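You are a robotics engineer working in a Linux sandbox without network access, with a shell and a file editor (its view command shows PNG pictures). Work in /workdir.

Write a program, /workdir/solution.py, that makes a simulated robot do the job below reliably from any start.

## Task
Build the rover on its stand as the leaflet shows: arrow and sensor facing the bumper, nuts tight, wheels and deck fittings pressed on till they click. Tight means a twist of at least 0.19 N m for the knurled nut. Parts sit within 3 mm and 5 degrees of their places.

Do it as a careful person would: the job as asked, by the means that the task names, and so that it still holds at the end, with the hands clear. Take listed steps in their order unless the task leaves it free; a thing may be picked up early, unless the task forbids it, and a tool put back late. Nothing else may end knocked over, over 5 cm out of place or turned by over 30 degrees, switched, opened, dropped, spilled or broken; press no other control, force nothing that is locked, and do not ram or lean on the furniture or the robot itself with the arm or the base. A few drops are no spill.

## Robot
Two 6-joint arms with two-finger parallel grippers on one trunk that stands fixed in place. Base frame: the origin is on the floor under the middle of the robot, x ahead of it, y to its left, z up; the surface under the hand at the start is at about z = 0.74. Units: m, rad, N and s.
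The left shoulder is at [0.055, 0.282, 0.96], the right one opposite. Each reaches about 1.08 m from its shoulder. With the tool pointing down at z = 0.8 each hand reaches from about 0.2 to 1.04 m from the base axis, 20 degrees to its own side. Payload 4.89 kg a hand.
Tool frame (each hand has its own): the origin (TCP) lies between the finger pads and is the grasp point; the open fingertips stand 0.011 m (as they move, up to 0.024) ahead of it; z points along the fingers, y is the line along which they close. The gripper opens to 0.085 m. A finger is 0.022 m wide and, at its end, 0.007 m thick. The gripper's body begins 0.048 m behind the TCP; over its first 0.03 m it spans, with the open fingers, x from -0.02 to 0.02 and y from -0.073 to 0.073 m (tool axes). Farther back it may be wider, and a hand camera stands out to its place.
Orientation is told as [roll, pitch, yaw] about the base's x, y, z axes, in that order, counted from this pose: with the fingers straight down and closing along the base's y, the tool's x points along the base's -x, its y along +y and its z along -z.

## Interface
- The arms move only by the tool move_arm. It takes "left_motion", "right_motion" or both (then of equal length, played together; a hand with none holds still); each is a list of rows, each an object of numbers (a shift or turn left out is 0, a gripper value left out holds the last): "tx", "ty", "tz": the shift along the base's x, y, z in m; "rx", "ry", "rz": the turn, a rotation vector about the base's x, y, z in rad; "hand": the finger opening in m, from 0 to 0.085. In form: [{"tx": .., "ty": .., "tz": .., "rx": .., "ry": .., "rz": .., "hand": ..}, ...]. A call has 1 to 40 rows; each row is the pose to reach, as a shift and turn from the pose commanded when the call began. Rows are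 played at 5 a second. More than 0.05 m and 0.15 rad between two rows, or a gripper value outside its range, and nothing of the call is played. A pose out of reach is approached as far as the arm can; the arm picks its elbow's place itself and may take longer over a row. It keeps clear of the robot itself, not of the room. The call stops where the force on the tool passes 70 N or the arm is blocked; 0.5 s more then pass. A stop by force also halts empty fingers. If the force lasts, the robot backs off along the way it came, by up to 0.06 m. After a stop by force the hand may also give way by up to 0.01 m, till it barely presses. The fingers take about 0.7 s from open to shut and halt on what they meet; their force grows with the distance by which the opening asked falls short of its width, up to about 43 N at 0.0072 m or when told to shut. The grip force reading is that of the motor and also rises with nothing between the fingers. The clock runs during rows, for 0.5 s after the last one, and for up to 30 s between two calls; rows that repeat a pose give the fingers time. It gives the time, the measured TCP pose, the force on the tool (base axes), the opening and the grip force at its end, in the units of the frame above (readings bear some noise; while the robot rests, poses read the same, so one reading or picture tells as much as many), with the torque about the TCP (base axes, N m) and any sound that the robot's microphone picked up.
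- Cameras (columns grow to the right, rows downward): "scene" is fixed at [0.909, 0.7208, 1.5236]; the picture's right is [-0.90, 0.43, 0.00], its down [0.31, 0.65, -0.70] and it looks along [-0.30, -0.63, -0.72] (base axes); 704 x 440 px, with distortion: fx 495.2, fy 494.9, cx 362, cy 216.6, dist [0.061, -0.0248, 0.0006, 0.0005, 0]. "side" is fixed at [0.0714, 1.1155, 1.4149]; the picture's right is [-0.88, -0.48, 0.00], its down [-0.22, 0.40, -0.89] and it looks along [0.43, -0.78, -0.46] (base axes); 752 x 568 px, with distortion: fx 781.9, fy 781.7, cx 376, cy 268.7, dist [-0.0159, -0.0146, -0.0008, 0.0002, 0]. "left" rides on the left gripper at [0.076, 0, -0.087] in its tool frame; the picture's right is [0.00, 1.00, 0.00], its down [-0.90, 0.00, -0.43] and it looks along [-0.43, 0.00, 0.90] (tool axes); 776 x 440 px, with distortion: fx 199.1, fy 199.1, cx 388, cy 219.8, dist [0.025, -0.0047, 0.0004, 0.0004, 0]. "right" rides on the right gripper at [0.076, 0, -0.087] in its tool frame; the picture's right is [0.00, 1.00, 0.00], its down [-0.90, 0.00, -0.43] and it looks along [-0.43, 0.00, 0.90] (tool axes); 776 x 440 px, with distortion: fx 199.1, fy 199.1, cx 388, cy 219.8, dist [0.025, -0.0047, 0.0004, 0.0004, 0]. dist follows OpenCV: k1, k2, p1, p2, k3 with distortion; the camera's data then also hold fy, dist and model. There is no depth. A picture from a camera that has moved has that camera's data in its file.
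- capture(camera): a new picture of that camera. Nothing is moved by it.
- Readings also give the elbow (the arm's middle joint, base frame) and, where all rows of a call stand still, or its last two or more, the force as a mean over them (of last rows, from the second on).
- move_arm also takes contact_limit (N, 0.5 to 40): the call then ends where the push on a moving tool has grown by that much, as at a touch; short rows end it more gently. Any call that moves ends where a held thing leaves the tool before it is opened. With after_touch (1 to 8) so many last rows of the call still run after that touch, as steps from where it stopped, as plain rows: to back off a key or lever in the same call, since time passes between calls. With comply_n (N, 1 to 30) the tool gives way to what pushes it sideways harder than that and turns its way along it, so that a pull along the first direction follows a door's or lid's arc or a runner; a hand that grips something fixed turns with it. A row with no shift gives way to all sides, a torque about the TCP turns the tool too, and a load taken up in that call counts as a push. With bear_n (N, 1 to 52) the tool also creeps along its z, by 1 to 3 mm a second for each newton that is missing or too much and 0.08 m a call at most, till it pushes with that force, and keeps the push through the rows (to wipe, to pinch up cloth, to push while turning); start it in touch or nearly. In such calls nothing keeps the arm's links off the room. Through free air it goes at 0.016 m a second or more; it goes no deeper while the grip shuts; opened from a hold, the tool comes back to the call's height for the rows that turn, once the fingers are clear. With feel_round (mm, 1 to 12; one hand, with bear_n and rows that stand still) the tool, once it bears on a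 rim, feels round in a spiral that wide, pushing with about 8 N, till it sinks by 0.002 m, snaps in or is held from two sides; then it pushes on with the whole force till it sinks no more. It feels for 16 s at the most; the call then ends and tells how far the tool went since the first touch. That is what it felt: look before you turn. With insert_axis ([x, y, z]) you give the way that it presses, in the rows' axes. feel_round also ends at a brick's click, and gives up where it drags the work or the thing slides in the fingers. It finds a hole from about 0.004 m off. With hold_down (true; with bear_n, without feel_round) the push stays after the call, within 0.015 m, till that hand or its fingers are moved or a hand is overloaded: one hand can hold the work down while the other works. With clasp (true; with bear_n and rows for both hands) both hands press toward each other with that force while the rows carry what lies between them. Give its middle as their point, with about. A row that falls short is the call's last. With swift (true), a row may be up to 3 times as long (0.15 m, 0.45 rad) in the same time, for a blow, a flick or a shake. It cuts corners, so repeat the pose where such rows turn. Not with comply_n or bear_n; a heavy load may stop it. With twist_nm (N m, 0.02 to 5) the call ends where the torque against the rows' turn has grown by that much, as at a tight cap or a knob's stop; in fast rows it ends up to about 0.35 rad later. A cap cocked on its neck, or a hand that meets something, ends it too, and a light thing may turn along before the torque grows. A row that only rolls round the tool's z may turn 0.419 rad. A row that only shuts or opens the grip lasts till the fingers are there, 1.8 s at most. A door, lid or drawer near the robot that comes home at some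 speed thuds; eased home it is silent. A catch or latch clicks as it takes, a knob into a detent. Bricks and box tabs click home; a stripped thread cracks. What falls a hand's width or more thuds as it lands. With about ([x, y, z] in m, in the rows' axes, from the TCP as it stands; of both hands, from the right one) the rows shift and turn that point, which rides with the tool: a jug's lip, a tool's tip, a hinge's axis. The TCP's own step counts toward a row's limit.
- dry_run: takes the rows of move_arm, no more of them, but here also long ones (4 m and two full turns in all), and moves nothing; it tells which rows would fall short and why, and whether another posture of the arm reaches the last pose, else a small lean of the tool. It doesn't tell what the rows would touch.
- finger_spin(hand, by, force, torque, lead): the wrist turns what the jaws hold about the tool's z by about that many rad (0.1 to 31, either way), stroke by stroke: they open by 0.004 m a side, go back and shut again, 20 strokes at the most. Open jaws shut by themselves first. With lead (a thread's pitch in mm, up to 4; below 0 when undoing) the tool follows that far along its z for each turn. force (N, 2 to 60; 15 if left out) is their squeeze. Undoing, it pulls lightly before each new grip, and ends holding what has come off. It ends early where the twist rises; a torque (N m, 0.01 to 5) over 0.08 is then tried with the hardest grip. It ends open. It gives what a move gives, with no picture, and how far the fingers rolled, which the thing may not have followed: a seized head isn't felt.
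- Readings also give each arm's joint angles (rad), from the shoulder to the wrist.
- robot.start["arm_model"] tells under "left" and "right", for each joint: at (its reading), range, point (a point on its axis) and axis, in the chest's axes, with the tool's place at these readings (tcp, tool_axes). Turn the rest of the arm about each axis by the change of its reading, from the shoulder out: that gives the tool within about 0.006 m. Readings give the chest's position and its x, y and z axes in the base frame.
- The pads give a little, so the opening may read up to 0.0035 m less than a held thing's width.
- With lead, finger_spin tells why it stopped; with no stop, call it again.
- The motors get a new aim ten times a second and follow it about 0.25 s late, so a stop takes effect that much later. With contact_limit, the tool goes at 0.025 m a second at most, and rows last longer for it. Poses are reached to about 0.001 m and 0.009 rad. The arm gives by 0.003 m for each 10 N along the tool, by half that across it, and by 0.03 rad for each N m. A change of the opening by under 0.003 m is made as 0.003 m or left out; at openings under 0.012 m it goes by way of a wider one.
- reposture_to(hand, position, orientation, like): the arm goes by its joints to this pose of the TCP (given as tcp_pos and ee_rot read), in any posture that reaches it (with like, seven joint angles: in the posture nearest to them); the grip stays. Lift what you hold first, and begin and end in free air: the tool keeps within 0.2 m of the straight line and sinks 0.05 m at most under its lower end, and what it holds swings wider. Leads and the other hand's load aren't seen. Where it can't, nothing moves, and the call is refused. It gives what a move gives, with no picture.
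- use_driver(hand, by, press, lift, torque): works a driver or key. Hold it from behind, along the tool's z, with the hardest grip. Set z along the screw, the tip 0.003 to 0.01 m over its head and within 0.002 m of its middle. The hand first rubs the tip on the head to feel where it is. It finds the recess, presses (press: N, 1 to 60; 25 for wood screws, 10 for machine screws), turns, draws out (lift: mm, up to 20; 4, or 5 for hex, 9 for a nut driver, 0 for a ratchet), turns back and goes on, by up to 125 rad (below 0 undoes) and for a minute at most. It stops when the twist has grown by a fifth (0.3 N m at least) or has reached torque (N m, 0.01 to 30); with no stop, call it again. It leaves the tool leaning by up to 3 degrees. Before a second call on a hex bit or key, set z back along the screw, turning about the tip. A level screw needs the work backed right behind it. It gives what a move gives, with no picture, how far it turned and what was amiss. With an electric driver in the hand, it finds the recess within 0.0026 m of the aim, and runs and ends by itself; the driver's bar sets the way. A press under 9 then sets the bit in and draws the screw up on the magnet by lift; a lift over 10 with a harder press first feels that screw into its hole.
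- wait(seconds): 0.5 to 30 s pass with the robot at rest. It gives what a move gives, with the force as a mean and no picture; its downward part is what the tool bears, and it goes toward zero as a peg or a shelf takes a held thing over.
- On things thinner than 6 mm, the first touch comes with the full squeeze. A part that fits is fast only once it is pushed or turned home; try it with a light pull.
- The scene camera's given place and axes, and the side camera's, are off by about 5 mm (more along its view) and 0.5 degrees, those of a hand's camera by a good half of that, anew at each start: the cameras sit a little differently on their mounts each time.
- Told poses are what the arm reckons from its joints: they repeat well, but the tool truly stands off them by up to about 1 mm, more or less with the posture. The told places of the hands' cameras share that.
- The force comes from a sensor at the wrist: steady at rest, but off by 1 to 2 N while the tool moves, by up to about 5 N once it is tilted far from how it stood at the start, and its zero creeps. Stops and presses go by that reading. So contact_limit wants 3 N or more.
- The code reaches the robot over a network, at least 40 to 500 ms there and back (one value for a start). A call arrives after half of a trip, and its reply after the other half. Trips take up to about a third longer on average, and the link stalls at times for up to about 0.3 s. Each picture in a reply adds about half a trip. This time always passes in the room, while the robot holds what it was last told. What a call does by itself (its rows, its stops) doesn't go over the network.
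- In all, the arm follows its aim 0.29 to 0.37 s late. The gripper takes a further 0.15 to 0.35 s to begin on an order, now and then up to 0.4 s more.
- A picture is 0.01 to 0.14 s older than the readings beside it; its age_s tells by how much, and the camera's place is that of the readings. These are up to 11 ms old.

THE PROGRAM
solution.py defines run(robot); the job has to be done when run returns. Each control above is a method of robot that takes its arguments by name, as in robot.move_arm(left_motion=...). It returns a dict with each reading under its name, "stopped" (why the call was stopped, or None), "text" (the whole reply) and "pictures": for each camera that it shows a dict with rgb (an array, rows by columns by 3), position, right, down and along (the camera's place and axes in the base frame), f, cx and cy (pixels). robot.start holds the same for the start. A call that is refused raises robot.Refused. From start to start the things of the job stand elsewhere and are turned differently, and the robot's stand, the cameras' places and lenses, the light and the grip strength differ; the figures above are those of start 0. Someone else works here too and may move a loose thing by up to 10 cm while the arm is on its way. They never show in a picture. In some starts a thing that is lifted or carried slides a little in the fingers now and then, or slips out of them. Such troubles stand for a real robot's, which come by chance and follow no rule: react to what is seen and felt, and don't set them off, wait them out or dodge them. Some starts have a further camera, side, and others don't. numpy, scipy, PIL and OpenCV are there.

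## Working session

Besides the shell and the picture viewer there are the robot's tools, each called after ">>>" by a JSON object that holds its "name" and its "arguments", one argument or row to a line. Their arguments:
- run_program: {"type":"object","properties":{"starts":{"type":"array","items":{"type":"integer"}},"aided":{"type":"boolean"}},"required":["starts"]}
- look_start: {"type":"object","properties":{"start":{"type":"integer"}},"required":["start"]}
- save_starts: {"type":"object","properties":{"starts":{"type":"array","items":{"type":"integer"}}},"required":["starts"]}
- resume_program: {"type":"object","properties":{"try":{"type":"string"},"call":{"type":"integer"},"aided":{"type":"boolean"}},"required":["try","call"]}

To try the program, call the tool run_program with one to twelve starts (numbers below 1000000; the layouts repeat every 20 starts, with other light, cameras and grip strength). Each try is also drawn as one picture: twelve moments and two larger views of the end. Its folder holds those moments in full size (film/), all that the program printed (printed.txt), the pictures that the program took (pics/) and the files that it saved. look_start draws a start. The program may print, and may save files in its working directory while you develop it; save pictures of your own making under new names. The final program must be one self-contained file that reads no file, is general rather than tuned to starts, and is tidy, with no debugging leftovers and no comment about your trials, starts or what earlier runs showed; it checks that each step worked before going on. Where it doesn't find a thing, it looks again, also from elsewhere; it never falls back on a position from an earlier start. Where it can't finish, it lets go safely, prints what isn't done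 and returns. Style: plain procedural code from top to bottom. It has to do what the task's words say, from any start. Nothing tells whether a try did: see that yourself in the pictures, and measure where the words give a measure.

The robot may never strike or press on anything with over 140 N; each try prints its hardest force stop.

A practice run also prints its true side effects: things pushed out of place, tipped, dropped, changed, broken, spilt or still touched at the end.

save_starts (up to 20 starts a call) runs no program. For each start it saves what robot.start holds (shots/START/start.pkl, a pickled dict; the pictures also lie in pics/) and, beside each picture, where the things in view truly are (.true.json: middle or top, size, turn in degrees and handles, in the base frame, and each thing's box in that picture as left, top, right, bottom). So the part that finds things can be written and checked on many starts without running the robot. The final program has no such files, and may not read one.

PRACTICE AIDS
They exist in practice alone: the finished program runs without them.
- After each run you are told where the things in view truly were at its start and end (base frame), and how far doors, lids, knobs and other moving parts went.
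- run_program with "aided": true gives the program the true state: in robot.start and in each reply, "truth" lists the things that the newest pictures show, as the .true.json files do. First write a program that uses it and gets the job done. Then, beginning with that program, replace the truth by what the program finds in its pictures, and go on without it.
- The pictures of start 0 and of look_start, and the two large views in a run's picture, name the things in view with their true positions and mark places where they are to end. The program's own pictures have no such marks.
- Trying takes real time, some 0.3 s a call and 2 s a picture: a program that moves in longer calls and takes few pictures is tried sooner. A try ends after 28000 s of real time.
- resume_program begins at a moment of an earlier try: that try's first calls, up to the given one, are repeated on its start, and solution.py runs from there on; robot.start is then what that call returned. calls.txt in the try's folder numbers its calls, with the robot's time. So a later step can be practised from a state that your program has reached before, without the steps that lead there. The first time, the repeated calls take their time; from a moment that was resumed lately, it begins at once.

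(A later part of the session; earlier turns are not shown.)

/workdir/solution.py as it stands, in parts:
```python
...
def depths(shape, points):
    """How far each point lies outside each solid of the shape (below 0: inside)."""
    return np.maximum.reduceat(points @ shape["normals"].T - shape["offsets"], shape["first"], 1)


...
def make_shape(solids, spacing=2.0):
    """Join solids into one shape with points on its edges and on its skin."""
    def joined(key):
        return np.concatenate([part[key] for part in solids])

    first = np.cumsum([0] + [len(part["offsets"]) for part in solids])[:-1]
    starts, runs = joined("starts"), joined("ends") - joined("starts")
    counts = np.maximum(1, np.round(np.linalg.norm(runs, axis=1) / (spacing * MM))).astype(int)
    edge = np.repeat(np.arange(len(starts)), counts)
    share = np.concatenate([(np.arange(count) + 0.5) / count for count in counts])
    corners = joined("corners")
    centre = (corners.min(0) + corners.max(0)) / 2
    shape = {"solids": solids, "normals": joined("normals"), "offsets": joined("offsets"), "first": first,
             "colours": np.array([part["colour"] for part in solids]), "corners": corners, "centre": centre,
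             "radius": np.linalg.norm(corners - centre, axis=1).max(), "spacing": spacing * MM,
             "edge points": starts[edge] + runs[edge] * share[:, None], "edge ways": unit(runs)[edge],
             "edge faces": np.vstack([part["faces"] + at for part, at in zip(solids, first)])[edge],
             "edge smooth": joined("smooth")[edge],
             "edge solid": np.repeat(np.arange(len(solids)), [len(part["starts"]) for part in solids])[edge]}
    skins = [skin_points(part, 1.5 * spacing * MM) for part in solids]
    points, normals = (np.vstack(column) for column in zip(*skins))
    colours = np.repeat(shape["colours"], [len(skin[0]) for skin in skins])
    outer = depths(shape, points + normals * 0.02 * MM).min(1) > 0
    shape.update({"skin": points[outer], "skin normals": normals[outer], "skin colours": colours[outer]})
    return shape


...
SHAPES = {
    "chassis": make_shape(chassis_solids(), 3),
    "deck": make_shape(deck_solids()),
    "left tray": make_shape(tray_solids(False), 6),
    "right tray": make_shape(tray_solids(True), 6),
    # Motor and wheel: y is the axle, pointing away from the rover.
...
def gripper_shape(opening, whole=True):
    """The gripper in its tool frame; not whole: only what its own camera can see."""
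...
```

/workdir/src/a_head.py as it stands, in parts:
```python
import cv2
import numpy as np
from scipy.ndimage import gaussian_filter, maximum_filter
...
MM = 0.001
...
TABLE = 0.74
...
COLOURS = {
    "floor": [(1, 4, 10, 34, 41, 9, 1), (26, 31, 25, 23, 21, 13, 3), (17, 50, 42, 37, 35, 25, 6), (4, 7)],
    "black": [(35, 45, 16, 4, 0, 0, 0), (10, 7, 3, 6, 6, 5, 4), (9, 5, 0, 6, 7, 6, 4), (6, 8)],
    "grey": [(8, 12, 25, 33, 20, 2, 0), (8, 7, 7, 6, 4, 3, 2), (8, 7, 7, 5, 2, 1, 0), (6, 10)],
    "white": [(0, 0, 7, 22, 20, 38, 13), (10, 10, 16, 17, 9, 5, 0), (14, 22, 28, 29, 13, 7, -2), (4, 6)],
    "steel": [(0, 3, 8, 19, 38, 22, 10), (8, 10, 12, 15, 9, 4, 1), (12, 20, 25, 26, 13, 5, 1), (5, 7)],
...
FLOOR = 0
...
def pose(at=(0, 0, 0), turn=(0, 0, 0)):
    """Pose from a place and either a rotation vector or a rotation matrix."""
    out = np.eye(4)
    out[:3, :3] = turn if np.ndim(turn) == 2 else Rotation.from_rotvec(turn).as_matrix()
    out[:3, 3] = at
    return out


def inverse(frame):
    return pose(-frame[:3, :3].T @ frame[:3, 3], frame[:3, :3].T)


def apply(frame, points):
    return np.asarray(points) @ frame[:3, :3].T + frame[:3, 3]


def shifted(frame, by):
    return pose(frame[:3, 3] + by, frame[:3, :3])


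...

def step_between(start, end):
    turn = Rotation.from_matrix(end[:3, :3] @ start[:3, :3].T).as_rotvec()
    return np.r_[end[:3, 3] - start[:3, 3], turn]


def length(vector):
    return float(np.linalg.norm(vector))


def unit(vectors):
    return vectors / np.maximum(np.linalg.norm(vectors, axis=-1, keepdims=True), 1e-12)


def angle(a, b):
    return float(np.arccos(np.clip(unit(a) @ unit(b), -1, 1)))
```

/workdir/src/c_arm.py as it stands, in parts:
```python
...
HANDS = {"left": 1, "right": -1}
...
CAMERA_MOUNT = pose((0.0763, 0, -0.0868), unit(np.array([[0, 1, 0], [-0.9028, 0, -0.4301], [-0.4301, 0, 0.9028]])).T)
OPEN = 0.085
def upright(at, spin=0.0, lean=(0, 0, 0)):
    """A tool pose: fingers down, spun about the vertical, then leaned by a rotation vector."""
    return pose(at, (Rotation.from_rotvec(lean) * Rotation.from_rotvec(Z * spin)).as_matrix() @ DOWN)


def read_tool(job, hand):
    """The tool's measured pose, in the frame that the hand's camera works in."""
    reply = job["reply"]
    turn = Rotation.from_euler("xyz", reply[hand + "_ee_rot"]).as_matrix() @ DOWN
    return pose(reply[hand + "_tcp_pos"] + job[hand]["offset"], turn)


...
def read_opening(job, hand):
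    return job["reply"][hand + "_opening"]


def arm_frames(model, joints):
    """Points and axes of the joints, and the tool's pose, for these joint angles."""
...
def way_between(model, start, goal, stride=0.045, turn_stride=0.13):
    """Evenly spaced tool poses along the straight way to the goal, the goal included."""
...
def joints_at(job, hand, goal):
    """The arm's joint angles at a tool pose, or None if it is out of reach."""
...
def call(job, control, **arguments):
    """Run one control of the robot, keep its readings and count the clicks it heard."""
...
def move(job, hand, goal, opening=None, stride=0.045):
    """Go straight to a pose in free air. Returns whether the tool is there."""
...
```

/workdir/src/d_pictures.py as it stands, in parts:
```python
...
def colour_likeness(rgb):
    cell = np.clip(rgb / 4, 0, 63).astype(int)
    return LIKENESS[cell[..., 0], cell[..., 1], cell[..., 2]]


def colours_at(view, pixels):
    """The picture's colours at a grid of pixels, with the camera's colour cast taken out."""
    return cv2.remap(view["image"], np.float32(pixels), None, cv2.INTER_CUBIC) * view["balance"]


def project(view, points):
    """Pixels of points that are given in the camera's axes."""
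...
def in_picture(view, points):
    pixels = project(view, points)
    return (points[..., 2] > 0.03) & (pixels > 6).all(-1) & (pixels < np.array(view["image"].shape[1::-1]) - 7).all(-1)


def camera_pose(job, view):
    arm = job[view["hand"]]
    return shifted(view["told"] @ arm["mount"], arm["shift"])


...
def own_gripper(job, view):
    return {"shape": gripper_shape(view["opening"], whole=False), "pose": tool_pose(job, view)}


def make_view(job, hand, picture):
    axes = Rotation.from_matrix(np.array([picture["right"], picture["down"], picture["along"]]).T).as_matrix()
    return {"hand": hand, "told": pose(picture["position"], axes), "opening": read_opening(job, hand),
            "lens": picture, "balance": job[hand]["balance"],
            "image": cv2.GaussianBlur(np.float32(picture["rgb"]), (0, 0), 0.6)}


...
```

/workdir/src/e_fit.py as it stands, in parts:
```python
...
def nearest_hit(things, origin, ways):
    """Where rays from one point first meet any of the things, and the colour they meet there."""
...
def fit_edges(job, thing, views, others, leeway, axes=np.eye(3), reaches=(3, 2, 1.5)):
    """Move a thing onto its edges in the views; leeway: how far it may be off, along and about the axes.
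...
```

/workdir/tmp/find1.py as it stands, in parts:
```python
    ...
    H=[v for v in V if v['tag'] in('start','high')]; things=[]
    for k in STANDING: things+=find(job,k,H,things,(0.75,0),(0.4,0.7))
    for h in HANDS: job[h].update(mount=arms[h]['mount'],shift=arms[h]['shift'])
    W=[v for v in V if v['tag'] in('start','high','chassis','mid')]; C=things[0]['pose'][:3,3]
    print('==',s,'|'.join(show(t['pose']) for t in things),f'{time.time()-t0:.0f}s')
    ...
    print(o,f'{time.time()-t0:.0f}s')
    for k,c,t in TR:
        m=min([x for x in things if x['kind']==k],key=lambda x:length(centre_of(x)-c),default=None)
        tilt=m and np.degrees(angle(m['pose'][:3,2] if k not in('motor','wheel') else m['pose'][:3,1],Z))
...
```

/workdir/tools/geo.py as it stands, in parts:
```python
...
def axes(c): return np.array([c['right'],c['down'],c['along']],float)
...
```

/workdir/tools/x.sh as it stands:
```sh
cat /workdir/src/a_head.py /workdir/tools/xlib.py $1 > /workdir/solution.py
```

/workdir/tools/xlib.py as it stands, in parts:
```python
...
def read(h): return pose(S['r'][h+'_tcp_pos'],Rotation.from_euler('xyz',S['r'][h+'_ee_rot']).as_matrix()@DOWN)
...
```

View /workdir/tmp/a.png

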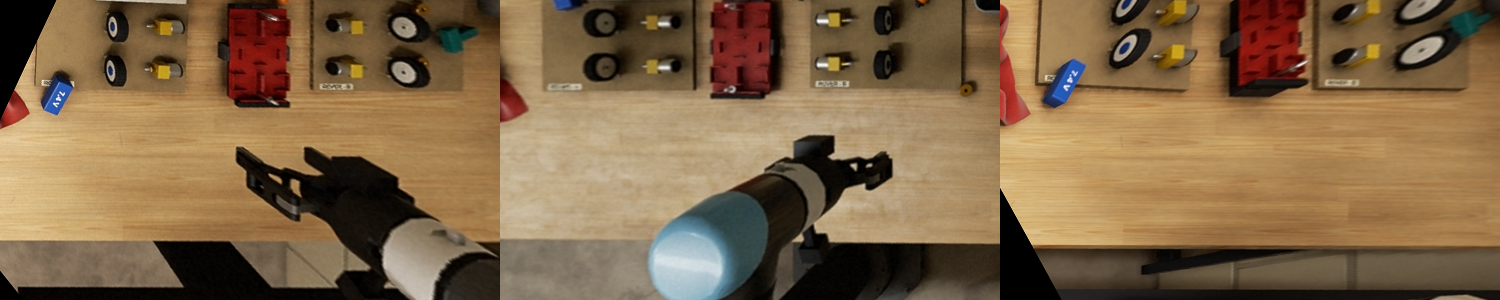

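```bash
cd /workdir; cat > tools/build.sh <<'E'
#!/bin/bash
# build.sh: development build; build.sh final: strips the "# DBG" lines; build.sh FILE: FILE replaces the z_ part
cd /workdir
if [ "$1" = final ]; then cat src/[a-x]_*.py src/z_*.py | grep -v '# DBG$' > solution.py
else cat src/[a-y]_*.py ${1:-src/z_run.py} > solution.py; fi
python3 -m py_compile solution.py; wc -l solution.py
E
chmod +x tools/build.sh
cat > src/f_find.py <<'E'
# ---------------------------------------------------------------- finding things

# What to look for: the telling colour, the width of its patch, the sides that may be up, the least match that counts.
ANY_SIDE = [Z, -Z, X, -X, Y, -Y]
LOOKS = {
    "chassis": ("red", 0.1, [Z], 0.65),
    "leaflet": ("white", 0.15, [Z], 0.4),
    "bin": ("blue", 0.15, [Z], 0.4),
    "deck": ("white", 0.05, [Z], 0.8),
    "motor": ("yellow", 0.02, [Z, Y], 0.6),
    "wheel": ("black", 0.03, [Z, Y, -Y], 0.6),
    "battery": ("blue", 0.03, [Z, X, Y], 0.7),
    "sensor": ("teal", 0.02, ANY_SIDE, 0.65),
    "board": ("green", 0.03, ANY_SIDE, 0.55),
    "beacon": ("orange", 0.016, [Z, X, X + Z], 0.6),
    "nut": ("brass", 0.02, [Z, -Z, X, X + Z], 0.6),
    "antenna": ("black", 0.008, [Z, X], 0.45),
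}
STANDING = ("chassis", "leaflet", "bin")


def make_thing(kind, at):
    return {"kind": kind, "shape": SHAPES[kind], "pose": at}


def centre_of(thing):
    return apply(thing["pose"], thing["shape"]["centre"])


def without(things, *left_out):
    return [thing for thing in things if not any(thing is other for other in left_out)]


def views_of(job, views, thing, count):
    """The views that show a thing best: near ones with much of it in sight, from differing directions."""
    skin, options = thing["shape"]["skin"], []
    points = apply(thing["pose"], skin[::len(skin) // 30 + 1])
    for view in views:
        camera = camera_pose(job, view)
        rays = points - camera[:3, 3]
        shown = in_picture(view, rays @ camera[:3, :3]) & (nearest_hit([own_gripper(job, view)], camera[:3, 3], rays)[0] > 1)
        if shown.mean() > 0.3:
            options.append((view, rays.mean(0), shown.mean() ** 3))
    chosen = []
    while options and len(chosen) < count:
        merits = [min([angle(ray, other[1]) + 0.1 for other in chosen] + [0.6]) * share / (ray @ ray)
                  for _, ray, share in options]
        chosen.append(options.pop(int(np.argmax(merits))))
    return [view for view, _, _ in chosen]


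def make_patch(job, view, centre, radius, others):
    """A small picture round a point: what each material gains there over what is known to lie behind."""
    camera = camera_pose(job, view)
    out = centre - camera[:3, 3]
    right = unit(np.cross(camera[:3, 1], out))
    frame = pose(camera[:3, 3], np.c_[right, np.cross(unit(out), right), unit(out)])
    half = min(radius / length(out), 1.2)
    size = int(np.clip(2.4 * half * view["lens"]["f"], 24, 96))
    steps = ((np.arange(size) + 0.5) / size * 2 - 1) * half
    rays = np.stack([*np.meshgrid(steps, steps), np.ones((size, size))], -1) @ frame[:3, :3].T
    likeness = colour_likeness(colours_at(view, project(view, rays @ camera[:3, :3]))).reshape(size * size, -1)
    depth, known = nearest_hit(others + [own_gripper(job, view)], camera[:3, 3], rays.reshape(-1, 3))
    expected = np.maximum(likeness[np.arange(len(known)), known], likeness[:, FLOOR])
    depth[~in_picture(view, rays.reshape(-1, 3) @ camera[:3, :3])] = 0
    return {"from base": inverse(frame), "scale": size / half / 2, "size": size, "depth": depth,
            "gain": np.clip(likeness - np.maximum(expected, -4)[:, None], -3, 3) / 3}


def colour_match(shape, poses, patches):
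    """For each pose, how well the colours in the patches bear it out: 1 at the best, below 0 for not at all."""
    stride = len(shape["skin"]) // 400 + 1
    skin, normals, colours = (shape[key][::stride] for key in ("skin", "skin normals", "skin colours"))
    total = np.zeros(len(poses))
    for patch in patches:
        seen = np.float32(patch["from base"] @ poses)
        points = seen[:, :3, :3] @ np.float32(skin.T) + seen[:, :3, 3:]
        facing = np.float32(unit(-np.einsum("nij,ni->nj", seen[:, :3, :3], seen[:, :3, 3]))) @ np.float32(normals.T)
        cell = points[:, :2] * (patch["scale"] / points[:, 2:]) + patch["size"] / 2
        cell = np.clip(cell, 0, patch["size"] - 1).astype(np.int32)
        cell = cell[:, 1] * patch["size"] + cell[:, 0]
        shown = (facing > 0) & (points[:, 2] < patch["depth"][cell] + 4 * MM)
        total += (patch["gain"][cell, colours] * facing * shown).sum(1)
    sunk = np.maximum(TABLE - 3 * MM - (poses[:, 2, :3] @ skin.T).min(1) - poses[:, 2, 3], 0)
    return total * 4 / len(skin) / max(len(patches), 1) - sunk / 0.03


def resting(kind, centre, up, yaw):
    """The pose of a thing with its middle at a point and one of its own directions pointing up."""
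    level = Rotation.from_rotvec(unit(np.cross(up, Z) + 1e-9 * X) * angle(up, Z))
    turn = (Rotation.from_rotvec(Z * yaw) * level).as_matrix()
    return pose(centre - turn @ SHAPES[kind]["centre"], turn)


def set_on_table(kind, at):
    return shifted(at, Z * (TABLE - apply(at, SHAPES[kind]["corners"])[:, 2].min()))


def climb(job, shape, poses, patches, spread, rounds, axes=np.eye(3)):
    """Improve poses by random trials that spread along and about the axes; each round keeps so many of them."""
    scores = colour_match(shape, poses, patches)
    for number, count in enumerate(rounds):
        poses, tries = poses[np.argsort(-scores)[:count]], min(400 // count, 50)
        trials = np.repeat(poses, tries, 0)
        steps = job["random"].normal(size=(len(trials), 6)) * spread * 0.12 ** (number / (len(rounds) - 1))
        steps[::tries] = 0
        centres = trials[:, :3, :3] @ shape["centre"] + trials[:, :3, 3] + steps[:, :3] @ axes.T
        trials[:, :3, :3] = Rotation.from_rotvec(steps[:, 3:] @ axes.T).as_matrix() @ trials[:, :3, :3]
        trials[:, :3, 3] = centres - trials[:, :3, :3] @ shape["centre"]
        scores = colour_match(shape, trials, patches).reshape(-1, tries)
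        poses, scores = trials[np.arange(len(poses)) * tries + scores.argmax(1)], scores.max(1)
    return poses[np.argsort(-scores)]


def refined(job, thing, views, others, patches, leeway, axes=np.eye(3)):
    """A thing fitted to its edges, with its "match" to the views: about 1 for a good one."""
    at, outline = fit_edges(job, thing, views, others, leeway, axes)
    return dict(thing, pose=at, match=outline + colour_match(thing["shape"], at[None], patches)[0] / 2)


def patches_round(job, thing, views, others):
    return [make_patch(job, view, centre_of(thing), 1.3 * thing["shape"]["radius"] + 0.015, others) for view in views]


def best_fit(job, guess, views, others):
    """The best fit of a thing near a guessed pose, whichever way it lies."""
    kind, shape, centre = guess["kind"], guess["shape"], centre_of(guess)
    views = views_of(job, views, guess, 5)
    patches = patches_round(job, guess, views, others)
    stride, tip = 2.5 * MM + 0.08 * shape["radius"], 0.05 if kind == "deck" else 0.25
    spread, leeway = np.array([stride, stride, stride, tip, tip, 0.2]), [0.005] * 3 + [0.3] * 3
    if kind in STANDING:
        spread[2:5], leeway = 0, [0.01, 0.01, 0.001, 0.002, 0.002, 0.2]
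    yaws = np.linspace(-0.4, 0.4, 9) if kind == "leaflet" else np.arange(24) * np.pi / 12
    poses = [resting(kind, centre + job["random"].normal(size=3) * spread[:3] / 2, up, yaw)
             for up in LOOKS[kind][2] for yaw in yaws]
    poses = climb(job, shape, np.array(poses), patches, spread, (40, 24, 14, 9, 6, 4, 3, 3, 2))
    starts = [guess["pose"]] if "match" in guess else []
    least = max(0.12, 0.6 * colour_match(shape, poses, patches)[0])
    if least > 0.12:
        half_turns = [turn_about(shape["centre"], axis * np.pi) for axis in (X, Y, Z)]
        twins = [at for at in poses[0] @ half_turns if kind != "leaflet" and (at[2, 2] > 0 or tip > 0.1 and spread[2])]
        twins = [climb(job, shape, at[None], patches, spread / 2, (1,) * 6)[0] for at in twins]
        starts += [at for at in [*poses, *twins] if colour_match(shape, at[None], patches)[0] > least]
    fits = [refined(job, dict(guess, pose=at), views, others, patches, leeway) for at in starts]
    return max(fits, key=lambda fit: fit["match"] - 0.08 * (kind == "nut" and fit["pose"][2, 2] < -0.5),
               default=dict(guess, match=0))


def is_found(fit):
    return fit["match"] > LOOKS[fit["kind"]][3]


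def colour_map(job, views, colour, grid):
    """For each point of a grid, the share of the views that show this colour there."""
    total, count = np.zeros(grid.shape[:2]), np.full(grid.shape[:2], 1.0)
    for view in views:
        points = apply(inverse(camera_pose(job, view)), grid)
        weight = (in_picture(view, points) & (points[..., 1] < 0.07 * points[..., 2])) / (points ** 2).sum(-1)
        likeness = colour_likeness(colours_at(view, project(view, points)))
        own = likeness[..., list(COLOURS).index(colour)]
        total += weight * np.clip((own - likeness[..., FLOOR]) / 3, 0, 1) * np.exp(own / 2)
        count += weight
    return total / count


def level_grid(middle, half, height, pitch):
    x, y = np.meshgrid(np.arange(-half[0], half[0], pitch), np.arange(-half[1], half[1], pitch), indexing="ij")
    return np.stack([middle[0] + x, middle[1] + y, np.full(x.shape, TABLE + height)], -1)


def likely_spots(job, kind, views, others, middle, half):
    """Points in an area where a patch of the kind's colour and size lies, the likeliest first."""
    colour, width = LOOKS[kind][:2]
    pitch, spots = max(3 * MM, width / 10), []
    standing_height = centre_of(make_thing(kind, set_on_table(kind, np.eye(4))))[2] - TABLE
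    for height in (standing_height,) if kind in STANDING else (0.018, 0.042, 0.068):
        grid = level_grid(middle, half, height, pitch)
        share = colour_map(job, views, colour, grid)
        merit = gaussian_filter(share, 0.3 * width / pitch) - gaussian_filter(share, width / pitch)
        peaks = (merit == maximum_filter(merit, int(1.5 * width / pitch))) & (merit > 0.03)
        peaks[peaks] = gaps(others, grid[peaks]) > 2 * MM
        spots += zip(merit[peaks], grid[peaks])
    chosen = []
    for _, point in sorted(spots, key=lambda spot: -spot[0]):
        if all(length(point - other) > 0.03 for other in chosen):
            chosen.append(point)
    return chosen


def find(job, kind, views, others, middle, half, count=1):
    """Up to count things of a kind in an area, besides the others that are known."""
    fits = [best_fit(job, make_thing(kind, resting(kind, spot, Z, 0)), views, others)
            for spot in likely_spots(job, kind, views, others, middle, half)[:count + 3]]
    job.setdefault("trace", []).append((kind, [(f["match"], 0, centre_of(f)) for f in fits]))  # DBG
    found = []
    for fit in sorted(fits, key=lambda fit: -fit["match"]):
        if is_found(fit) and all(length(centre_of(fit) - centre_of(other)) > 0.018 for other in found):
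            found.append(fit)
    return found[:count]


E
cat > src/g_room.py <<'E'
# ---------------------------------------------------------------- keeping clear

def gaps(things, points, reach=0.03):
    """How far each point is from the table and from those things that are within reach of it."""
    gap = points[:, 2] - TABLE
    low, high = points.min(0, initial=9) - reach, points.max(0, initial=-9) + reach
    for thing in things:
        corners = thing["shape"]["corners"]
        placed = apply(thing["pose"], corners)
        if (placed.max(0) > low).all() and (placed.min(0) < high).all():
            local = apply(inverse(thing["pose"]), points)
            near = np.flatnonzero(((local > corners.min(0) - reach) & (local < corners.max(0) + reach)).all(1))
            gap[near] = np.minimum(gap[near], depths(thing["shape"], local[near]).min(1))
    return gap


def thinned(points, spacing):
    return points[np.unique(np.floor(points / spacing), axis=0, return_index=True)[1]]


def gripper_points(opening):
    """Points on the gripper, close together on the fingers, and the room that each of them asks for."""
    shape = gripper_shape(opening)
    if "probes" not in shape:
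        points = np.vstack([shape["corners"], shape["edge points"], shape["skin"]])
        points = points[depths(shape, points).min(1) > -0.5 * MM]
        points = np.vstack([thinned(points[points[:, 2] > -0.02], 3.5 * MM), thinned(points[points[:, 2] <= -0.02], 0.01)])
        shape["probes"] = points, np.clip(0.15 * (-0.01 - points[:, 2]), 0, 6 * MM)
    return shape["probes"]


def clearance(things, tools, opening, load=np.zeros((0, 3)), reach=0.012):
    """The room left round the gripper and the points of its load, for each of the tool's poses."""
    points, margins = gripper_points(opening)
    points, margins = np.vstack([points, load]), np.r_[margins, np.zeros(len(load))]
    return np.array([min((gaps(things, apply(tool, points), reach) - margins).min(), reach) for tool in tools])


def surroundings(job, hand):
    """All that a hand can meet or see: the things at rest, the other gripper and what that one holds."""
    things = list(job["things"])
    for other in set(HANDS) - {hand}:
        arm = job[other]
        things.append({"kind": "gripper", "shape": gripper_shape(read_opening(job, other)), "pose": arm["aim"]})
        things += [dict(arm["held"], pose=arm["aim"] @ arm["grip"])] if arm["held"] else []
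    return things


def can_reach(job, hand, tool):
    """Whether the arm reaches a pose with its forearm and wrist clear of the things."""
    joints = joints_at(job, hand, tool)
    if joints is None:
        return False
    corners = arm_frames(job[hand]["model"], joints)[0][3:]
    links = np.vstack([np.linspace(start, end, 8) for start, end in zip(corners, corners[1:])])
    return gaps(job["things"], links, 0.08).min() > 0.07


def raised(job, hand, tool, height):
    """A pose lifted to a height at least, and drawn toward the shoulder if it is out of reach there."""
    if tool[2, 3] >= height:
        return tool
    lifted = shifted(tool, Z * (height - tool[2, 3]))
    inward = unit((job[hand]["model"]["point"][0] - tool[:3, 3]) * (1, 1, 0))
    options = (shifted(lifted, inward * back) for back in np.arange(0, 0.12, 0.015))
    return next((option for option in options if joints_at(job, hand, option) is not None), lifted)


def travel(job, hand, goal, opening=None):
    """Go to a pose over the things: up, across and down. Returns whether the tool got there."""
    arm, things = job[hand], surroundings(job, hand)
    load = apply(arm["grip"], thinned(arm["held"]["shape"]["skin"], 5 * MM)) if arm["held"] else np.zeros((0, 3))
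    width, routes = max(opening or 0, read_opening(job, hand)), []
    for height in min(arm["aim"][2, 3], goal[2, 3]) + np.arange(0, 0.2, 0.02):
        stops = [raised(job, hand, tool, height) for tool in (arm["aim"], goal)]
        crossing = [stops[0]] + way_between(arm["model"], *stops, 0.02)
        routes.append((clearance(things, crossing, width, load, 0.03).min(), stops))
        if routes[-1][0] > 0.018:
            break
    up, across = max(routes, key=lambda route: route[0])[1]
    if up is not arm["aim"] and not move(job, hand, up):
        return False
    return move(job, hand, across, opening) and (across is goal or move(job, hand, goal, stride=0.03))


def park(job, hand):
    """Take a hand out of the other one's way."""
    middle = centre_of(job["chassis"])[1] if "chassis" in job else 0
    goal = upright((0.42, middle + HANDS[hand] * 0.4, 1.0))
    return length(step_between(job[hand]["aim"], goal)) < 0.02 or travel(job, hand, goal)


# ---------------------------------------------------------------- looking

def take_view(job, hand):
    picture = call(job, "capture", camera=hand)["pictures"][hand]
    view, arm = make_view(job, hand, picture), job[hand]
    arm["offsets"].append(read_tool(job, hand)[:3, 3] - (view["told"] @ inverse(CAMERA_MOUNT))[:3, 3])
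    arm["shift"] = np.median(arm["offsets"][:15], axis=0)
    log_view(job, hand, picture)  # DBG
    return view


def viewpoint(job, hand, point, spin, lean, aside, height):
    """A clear tool pose whose camera sees a point from a height or a little more, or None.

    lean tips the fingers away from the camera; aside puts the point that far to the side of the picture.
    """
    tool = upright((0, 0, 0), spin, lean * np.array([np.sin(spin), -np.cos(spin), 0]))
    ray = tool[:3, :3] @ (-0.12, aside, 1)
    for rise in (0, 0.025, 0.05):
        goal = shifted(tool, point + ray * (height + rise) / ray[2] - apply(tool, CAMERA_MOUNT[:3, 3]))
        if clearance(surroundings(job, hand), [goal], OPEN, reach=0.03)[0] > 0.019:
            return goal if can_reach(job, hand, goal) else None
    return None


def views_from(job, hand, goals):
    return [take_view(job, hand) for goal in goals if goal is not None and travel(job, hand, goal, OPEN)]


def look_round(job, hand, thing, count):
    """Take close views of a thing from well-spread directions."""
    others, centre, options, rays, views = without(surroundings(job, hand), thing), centre_of(thing), [], [], []
    skin = apply(thing["pose"], thinned(thing["shape"]["skin"], 0.3 * thing["shape"]["radius"]))
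    for spin, lean, aside in product((-0.7, 0, 0.7), (0, 0.5), (-0.75, 0, 0.75)):
        goal = viewpoint(job, hand, centre, spin, lean, aside, 0.18)
        if goal is not None:
            eye = apply(goal, CAMERA_MOUNT[:3, 3])
            options.append((goal, centre - eye, (nearest_hit(others, eye, skin - eye)[0] < 0.97).mean()))
    while options and len(views) < count:
        merits = [min([angle(ray, other) for other in rays] + [1.1]) + min(angle(ray, -Z), 0.6) / 2 - 1.5 * hidden
                  - 2 * length(ray) - 0.15 * length(step_between(job[hand]["aim"], goal)) for goal, ray, hidden in options]
        goal, ray, _ = options.pop(int(np.argmax(merits)))
        rays.append(ray)
        views += views_from(job, hand, [goal])
    return views


def look_over(job, hand, middle, height=0.26):
    """Take views that cover about 0.4 m by 0.5 m of the bench round a point."""
    spots = [(-0.08, -0.1, 0), (0.08, -0.1, 0.3), (0.08, 0.1, 0.3), (-0.08, 0.1, 0)]
    return views_from(job, hand, [viewpoint(job, hand, np.array([middle[0] + ahead, middle[1] + HANDS[hand] * out, TABLE]),
                                            0, lean, 0, height) for ahead, out, lean in spots])


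E
python3 - <<'E'
s=open('/workdir/src/a_head.py').read()
s=s.replace('import cv2\n','from itertools import product\n\nimport cv2\n')
s=s.replace('''def step_between''','''def turn_about(point, turn):
    """The pose that turns things about a point by a rotation vector."""
    return pose(point, turn) @ pose(-np.asarray(point))


def step_between''')
open('/workdir/src/a_head.py','w').write(s)
s=open('/workdir/src/c_arm.py').read()
s=s.replace('''    """The tool's measured pose, in the frame that the hand's camera works in."""
''','').replace('reply[hand + "_tcp_pos"] + job[hand]["offset"]','reply[hand + "_tcp_pos"]')
open('/workdir/src/c_arm.py','w').write(s)
s=open('/workdir/tmp/find1.py').read()
s=s.replace("for k in STANDING: things+=find(job,k,H,things,(0.75,0),(0.4,0.7))","things+=find(job,'chassis',H,things,(0.7,0),(0.35,0.5)); C=things[0]['pose'][:3,3]; things+=find(job,'leaflet',H,things,C+(0.3,0,0),(0.15,0.25)); things+=find(job,'bin',H,things,C+(0.2,-0.55,0),(0.25,0.25))")
s=s.replace("W=[v for v in V if v['tag'] in('start','high','chassis','mid')];","W=[v for v in V if v['tag'] in('start','high','chassis','mid')]; things[0]['pose']=th[0][1];")
s=s.replace("    for k,c,t in TR:\n","""    for x in things[3:]:
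        if x['kind'] in('nut','beacon','sensor','board','antenna','deck'): x.update(best_fit(job,x,V,without(things,x))); print(f"{x['kind']} {x['match']:.2f}",end=' ')
    print()
    for k,c,t in TR:
""")
open('/workdir/tmp/find1.py','w').write(s)
E
export OMP_NUM_THREADS=1 OPENBLAS_NUM_THREADS=1; (python3 tmp/find1.py 12 13 14 17 > tmp/o1.txt) & python3 tmp/find1.py 1 8 9 15 4 > tmp/o2.txt; wait; cat tmp/o1.txt tmp/o2.txt
```

```text
== 12 [649.83  38.94 764.69] [-0.2   0.08 -0.06]|[868.12  92.41 739.25] [-0.02 -0.01 -2.55]|[ 885.98 -553.53  739.6 ] [-0.03  0.   -0.29] 6s
 chassis:0.93/0.29 leaflet:1.01/0.00 bin:0.51/0.00 deck:1.40/0.00 motor:0.90/0.00 wheel:0.94/0.00 battery:1.36/0.26 sensor:1.10/0.53 board:0.96/0.00 beacon:0.99/0.85 nut:0.96/0.00 antenna:9.00/0.00 42s
deck 1.54 sensor 1.11 board 1.00 beacon 1.18 nut 1.09 nut 0.91 
  BAD battery [0.65 0.37 0.76] 0 (array([-0.72, -1.21, -0.94]), 177, np.float64(1.4067434342843153))
  BAD antenna [ 0.79 -0.29  0.79] 0 None
== 13 [750.62  91.61 764.59] [ 0.09 -0.    0.05]|[ 979.48 -492.51  740.37] [ 0.08 -0.02 -0.3 ] 2s
 chassis:1.09/0.00 leaflet:9.00/0.00 bin:0.55/0.00 deck:1.43/0.44 motor:1.01/0.00 wheel:1.07/0.00 battery:1.18/0.26 sensor:0.71/0.00 board:0.88/0.00 beacon:1.04/0.00 nut:1.23/0.00 antenna:9.00/0.29 35s
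sensor 1.25 board 0.91 beacon 1.10 nut 1.31 nut 1.30 
  BAD battery [0.7  0.44 0.76] 0 (array([ 0.19,  1.49, -0.32]), 179, np.float64(1.2684133291856456))
  BAD antenna [ 0.89 -0.24  0.79] 0 None
== 14 [649.53 139.89 765.26] [0.06 0.12 0.08]|[867.26  92.23 741.7 ] [-0.06  0.02  2.33]|[ 877.92 -446.73  741.02] [ -0.02  -0.06 179.97] 4s
 chassis:0.99/0.00 leaflet:0.74/0.00 bin:0.61/0.00 deck:0.82/0.67 motor:1.08/0.00 wheel:1.09/0.42 battery:1.21/0.38 sensor:0.61/0.00 board:1.09/0.00 beacon:1.10/0.00 nut:1.08/0.00 antenna:9.00/0.36 45s
deck 1.48 sensor 1.29 board 1.12 beacon 1.24 nut 1.26 nut 1.05 
  BAD battery [0.57 0.45 0.76] 0 (array([-0.69, -0.63,  0.25]), 179, np.float64(1.2804404504451175))
  BAD wheel [ 0.71 -0.14  0.78] 90 (array([-85.53,  -0.32,  -0.73]), 91, np.float64(1.1674894591489808))
  BAD antenna [ 0.79 -0.19  0.79] 0 None
== 17 [601.07 -10.35 763.66] [0.04 0.07 0.04]|[819.91  -3.16 741.08] [ 0.02 -0.04  4.29]|[ 834.25 -596.86  740.57] [ 0.04  0.02 -0.46] 6s
 chassis:0.99/0.41 leaflet:0.78/0.00 bin:0.61/0.00 deck:1.28/0.00 motor:1.03/0.00 wheel:1.10/0.63 battery:1.16/0.30 sensor:1.09/0.57 board:1.08/0.00 beacon:1.17/0.00 nut:1.16/0.00 antenna:0.99/0.57 49s
deck 1.48 sensor 1.19 board 1.06 beacon 1.23 nut 1.21 nut 1.34 antenna 1.08 
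  BAD wheel [0.61 0.24 0.78] 90 (array([-83.02,   9.29,  -2.09]), 91, np.float64(1.0983018322342701))
  BAD wheel [ 0.57 -0.29  0.78] 90 (array([88.01, -0.85, -1.97]), 92, np.float64(1.2155550002474682))
== 1 [599.22  -9.15 763.72] [-0.07  0.1  -0.04]|[810.32  -9.09 741.17] [-0.04  0.01  2.36]|[ 827.27 -596.13  740.41] [ 0.01 -0.02 -0.63] 5s
 chassis:1.02/0.42 leaflet:1.05/0.00 bin:0.57/0.00 deck:1.40/0.00 motor:1.01/0.00 wheel:1.00/0.54 battery:1.37/0.30 sensor:0.61/0.34 board:1.08/0.00 beacon:1.18/0.00 nut:1.22/0.00 antenna:9.00/0.49 39s
deck 1.48 sensor 1.20 board 1.11 beacon 1.26 nut 1.26 nut 1.36 antenna 0.30 
  BAD battery [0.7  0.35 0.76] 0 (array([-0.75,  1.04, -1.61]), 177, np.float64(1.370193355234512))
  BAD wheel [0.63 0.25 0.78] 90 (array([-85.15,   8.96,  -2.42]), 90, np.float64(1.0175838547883929))
  BAD wheel [ 0.57 -0.29  0.78] 90 (array([85.87,  0.53, -1.42]), 92, np.float64(1.0027359585538487))
  BAD antenna [ 0.74 -0.34  0.79] 0 (array([-474.74,  126.67,   21.97]), 86, np.float64(0.29733871332629086))
== 8 [598.55  90.73 763.24] [ 0.02  0.22 -0.03]|[819.21 104.68 742.05] [-0.08 -0.04 -2.98]|[ 826.79 -497.95  740.31] [  0.05  -0.02 178.89] 4s
 chassis:1.06/0.00 leaflet:0.75/0.00 bin:0.57/0.00 deck:1.42/0.00 motor:1.04/0.00 wheel:1.10/0.45 battery:0.98/0.40 sensor:1.20/0.43 board:1.08/0.00 beacon:1.21/0.00 nut:0.89/0.00 antenna:0.89/0.62 34s
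deck 1.46 sensor 1.19 board 1.13 beacon 1.25 nut 1.01 nut 1.03 antenna 1.00 
  BAD battery [0.52 0.48 0.76] 0 (array([-1.94,  0.37, -1.37]), 179, np.float64(1.2411721675663956))
  BAD wheel [0.57 0.37 0.78] 90 (array([83.55,  1.02, -2.07]), 91, np.float64(1.2414199016699572))
== 9 [749.79 -59.07 764.5 ] [ 0.07  0.11 -0.04]|[ 980.67 -647.46  739.98] [ -0.04   0.   178.56] 4s
 chassis:0.85/0.49 leaflet:9.00/0.00 bin:0.51/0.00 deck:0.93/0.60 motor:0.97/0.00 wheel:1.07/0.00 battery:1.08/0.36 sensor:0.97/0.00 board:1.00/0.00 beacon:1.22/0.00 nut:0.95/0.00 antenna:9.00/0.00 42s
sensor 0.96 board 1.06 beacon 1.28 nut 1.25 nut 1.19 
  BAD battery [0.86 0.29 0.76] 0 (array([-0.74,  0.77, -0.4 ]), 179, np.float64(1.3483553507963066))
  BAD antenna [ 0.89 -0.39  0.79] 0 None
== 15 [699.24  91.15 763.36] [-0.03  0.11 -0.03]|[ 927.89 -502.54  740.23] [ -0.02  -0.03 178.87] 5s
 chassis:0.93/0.00 leaflet:0.21/0.00 bin:0.52/0.00 deck:1.26/0.49 motor:1.02/0.00 wheel:1.15/0.00 battery:1.28/0.33 sensor:1.22/0.39 board:0.79/0.00 beacon:1.25/0.00 nut:1.18/0.89 antenna:0.97/0.38 41s
sensor 1.28 board 1.11 beacon 1.27 nut 1.32 nut 1.18 antenna 1.09 
  BAD battery [0.67 0.46 0.76] 0 (array([-0.7 ,  1.23, -2.23]), 179, np.float64(1.3870755711265066))
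  BAD wheel [0.64 0.34 0.78] 90 (array([84.64,  4.96, -2.3 ]), 92, np.float64(1.1860541527913686))
== 4 [650.68 -10.82 764.28] [ 0.01  0.05 -0.02]|[868.05  34.98 739.95] [-0.05 -0.05  0.22]|[ 881.03 -597.24  741.4 ] [ -0.07   0.06 179.65] 6s
 chassis:0.87/0.47 leaflet:0.87/0.00 bin:0.64/0.00 deck:0.91/0.00 motor:0.94/0.00 wheel:1.03/0.00 battery:1.19/0.28 sensor:1.09/0.34 board:1.04/0.00 beacon:1.18/0.00 nut:1.11/0.59 antenna:9.00/0.00 55s
deck 1.55 sensor 1.21 board 1.10 beacon 1.29 nut 1.24 nut 1.20 
  BAD battery [0.59 0.34 0.76] 0 (array([ 0.41, -0.95, -0.96]), 180, np.float64(1.2090453860629444))
  BAD antenna [ 0.79 -0.33  0.79] 0 None
```

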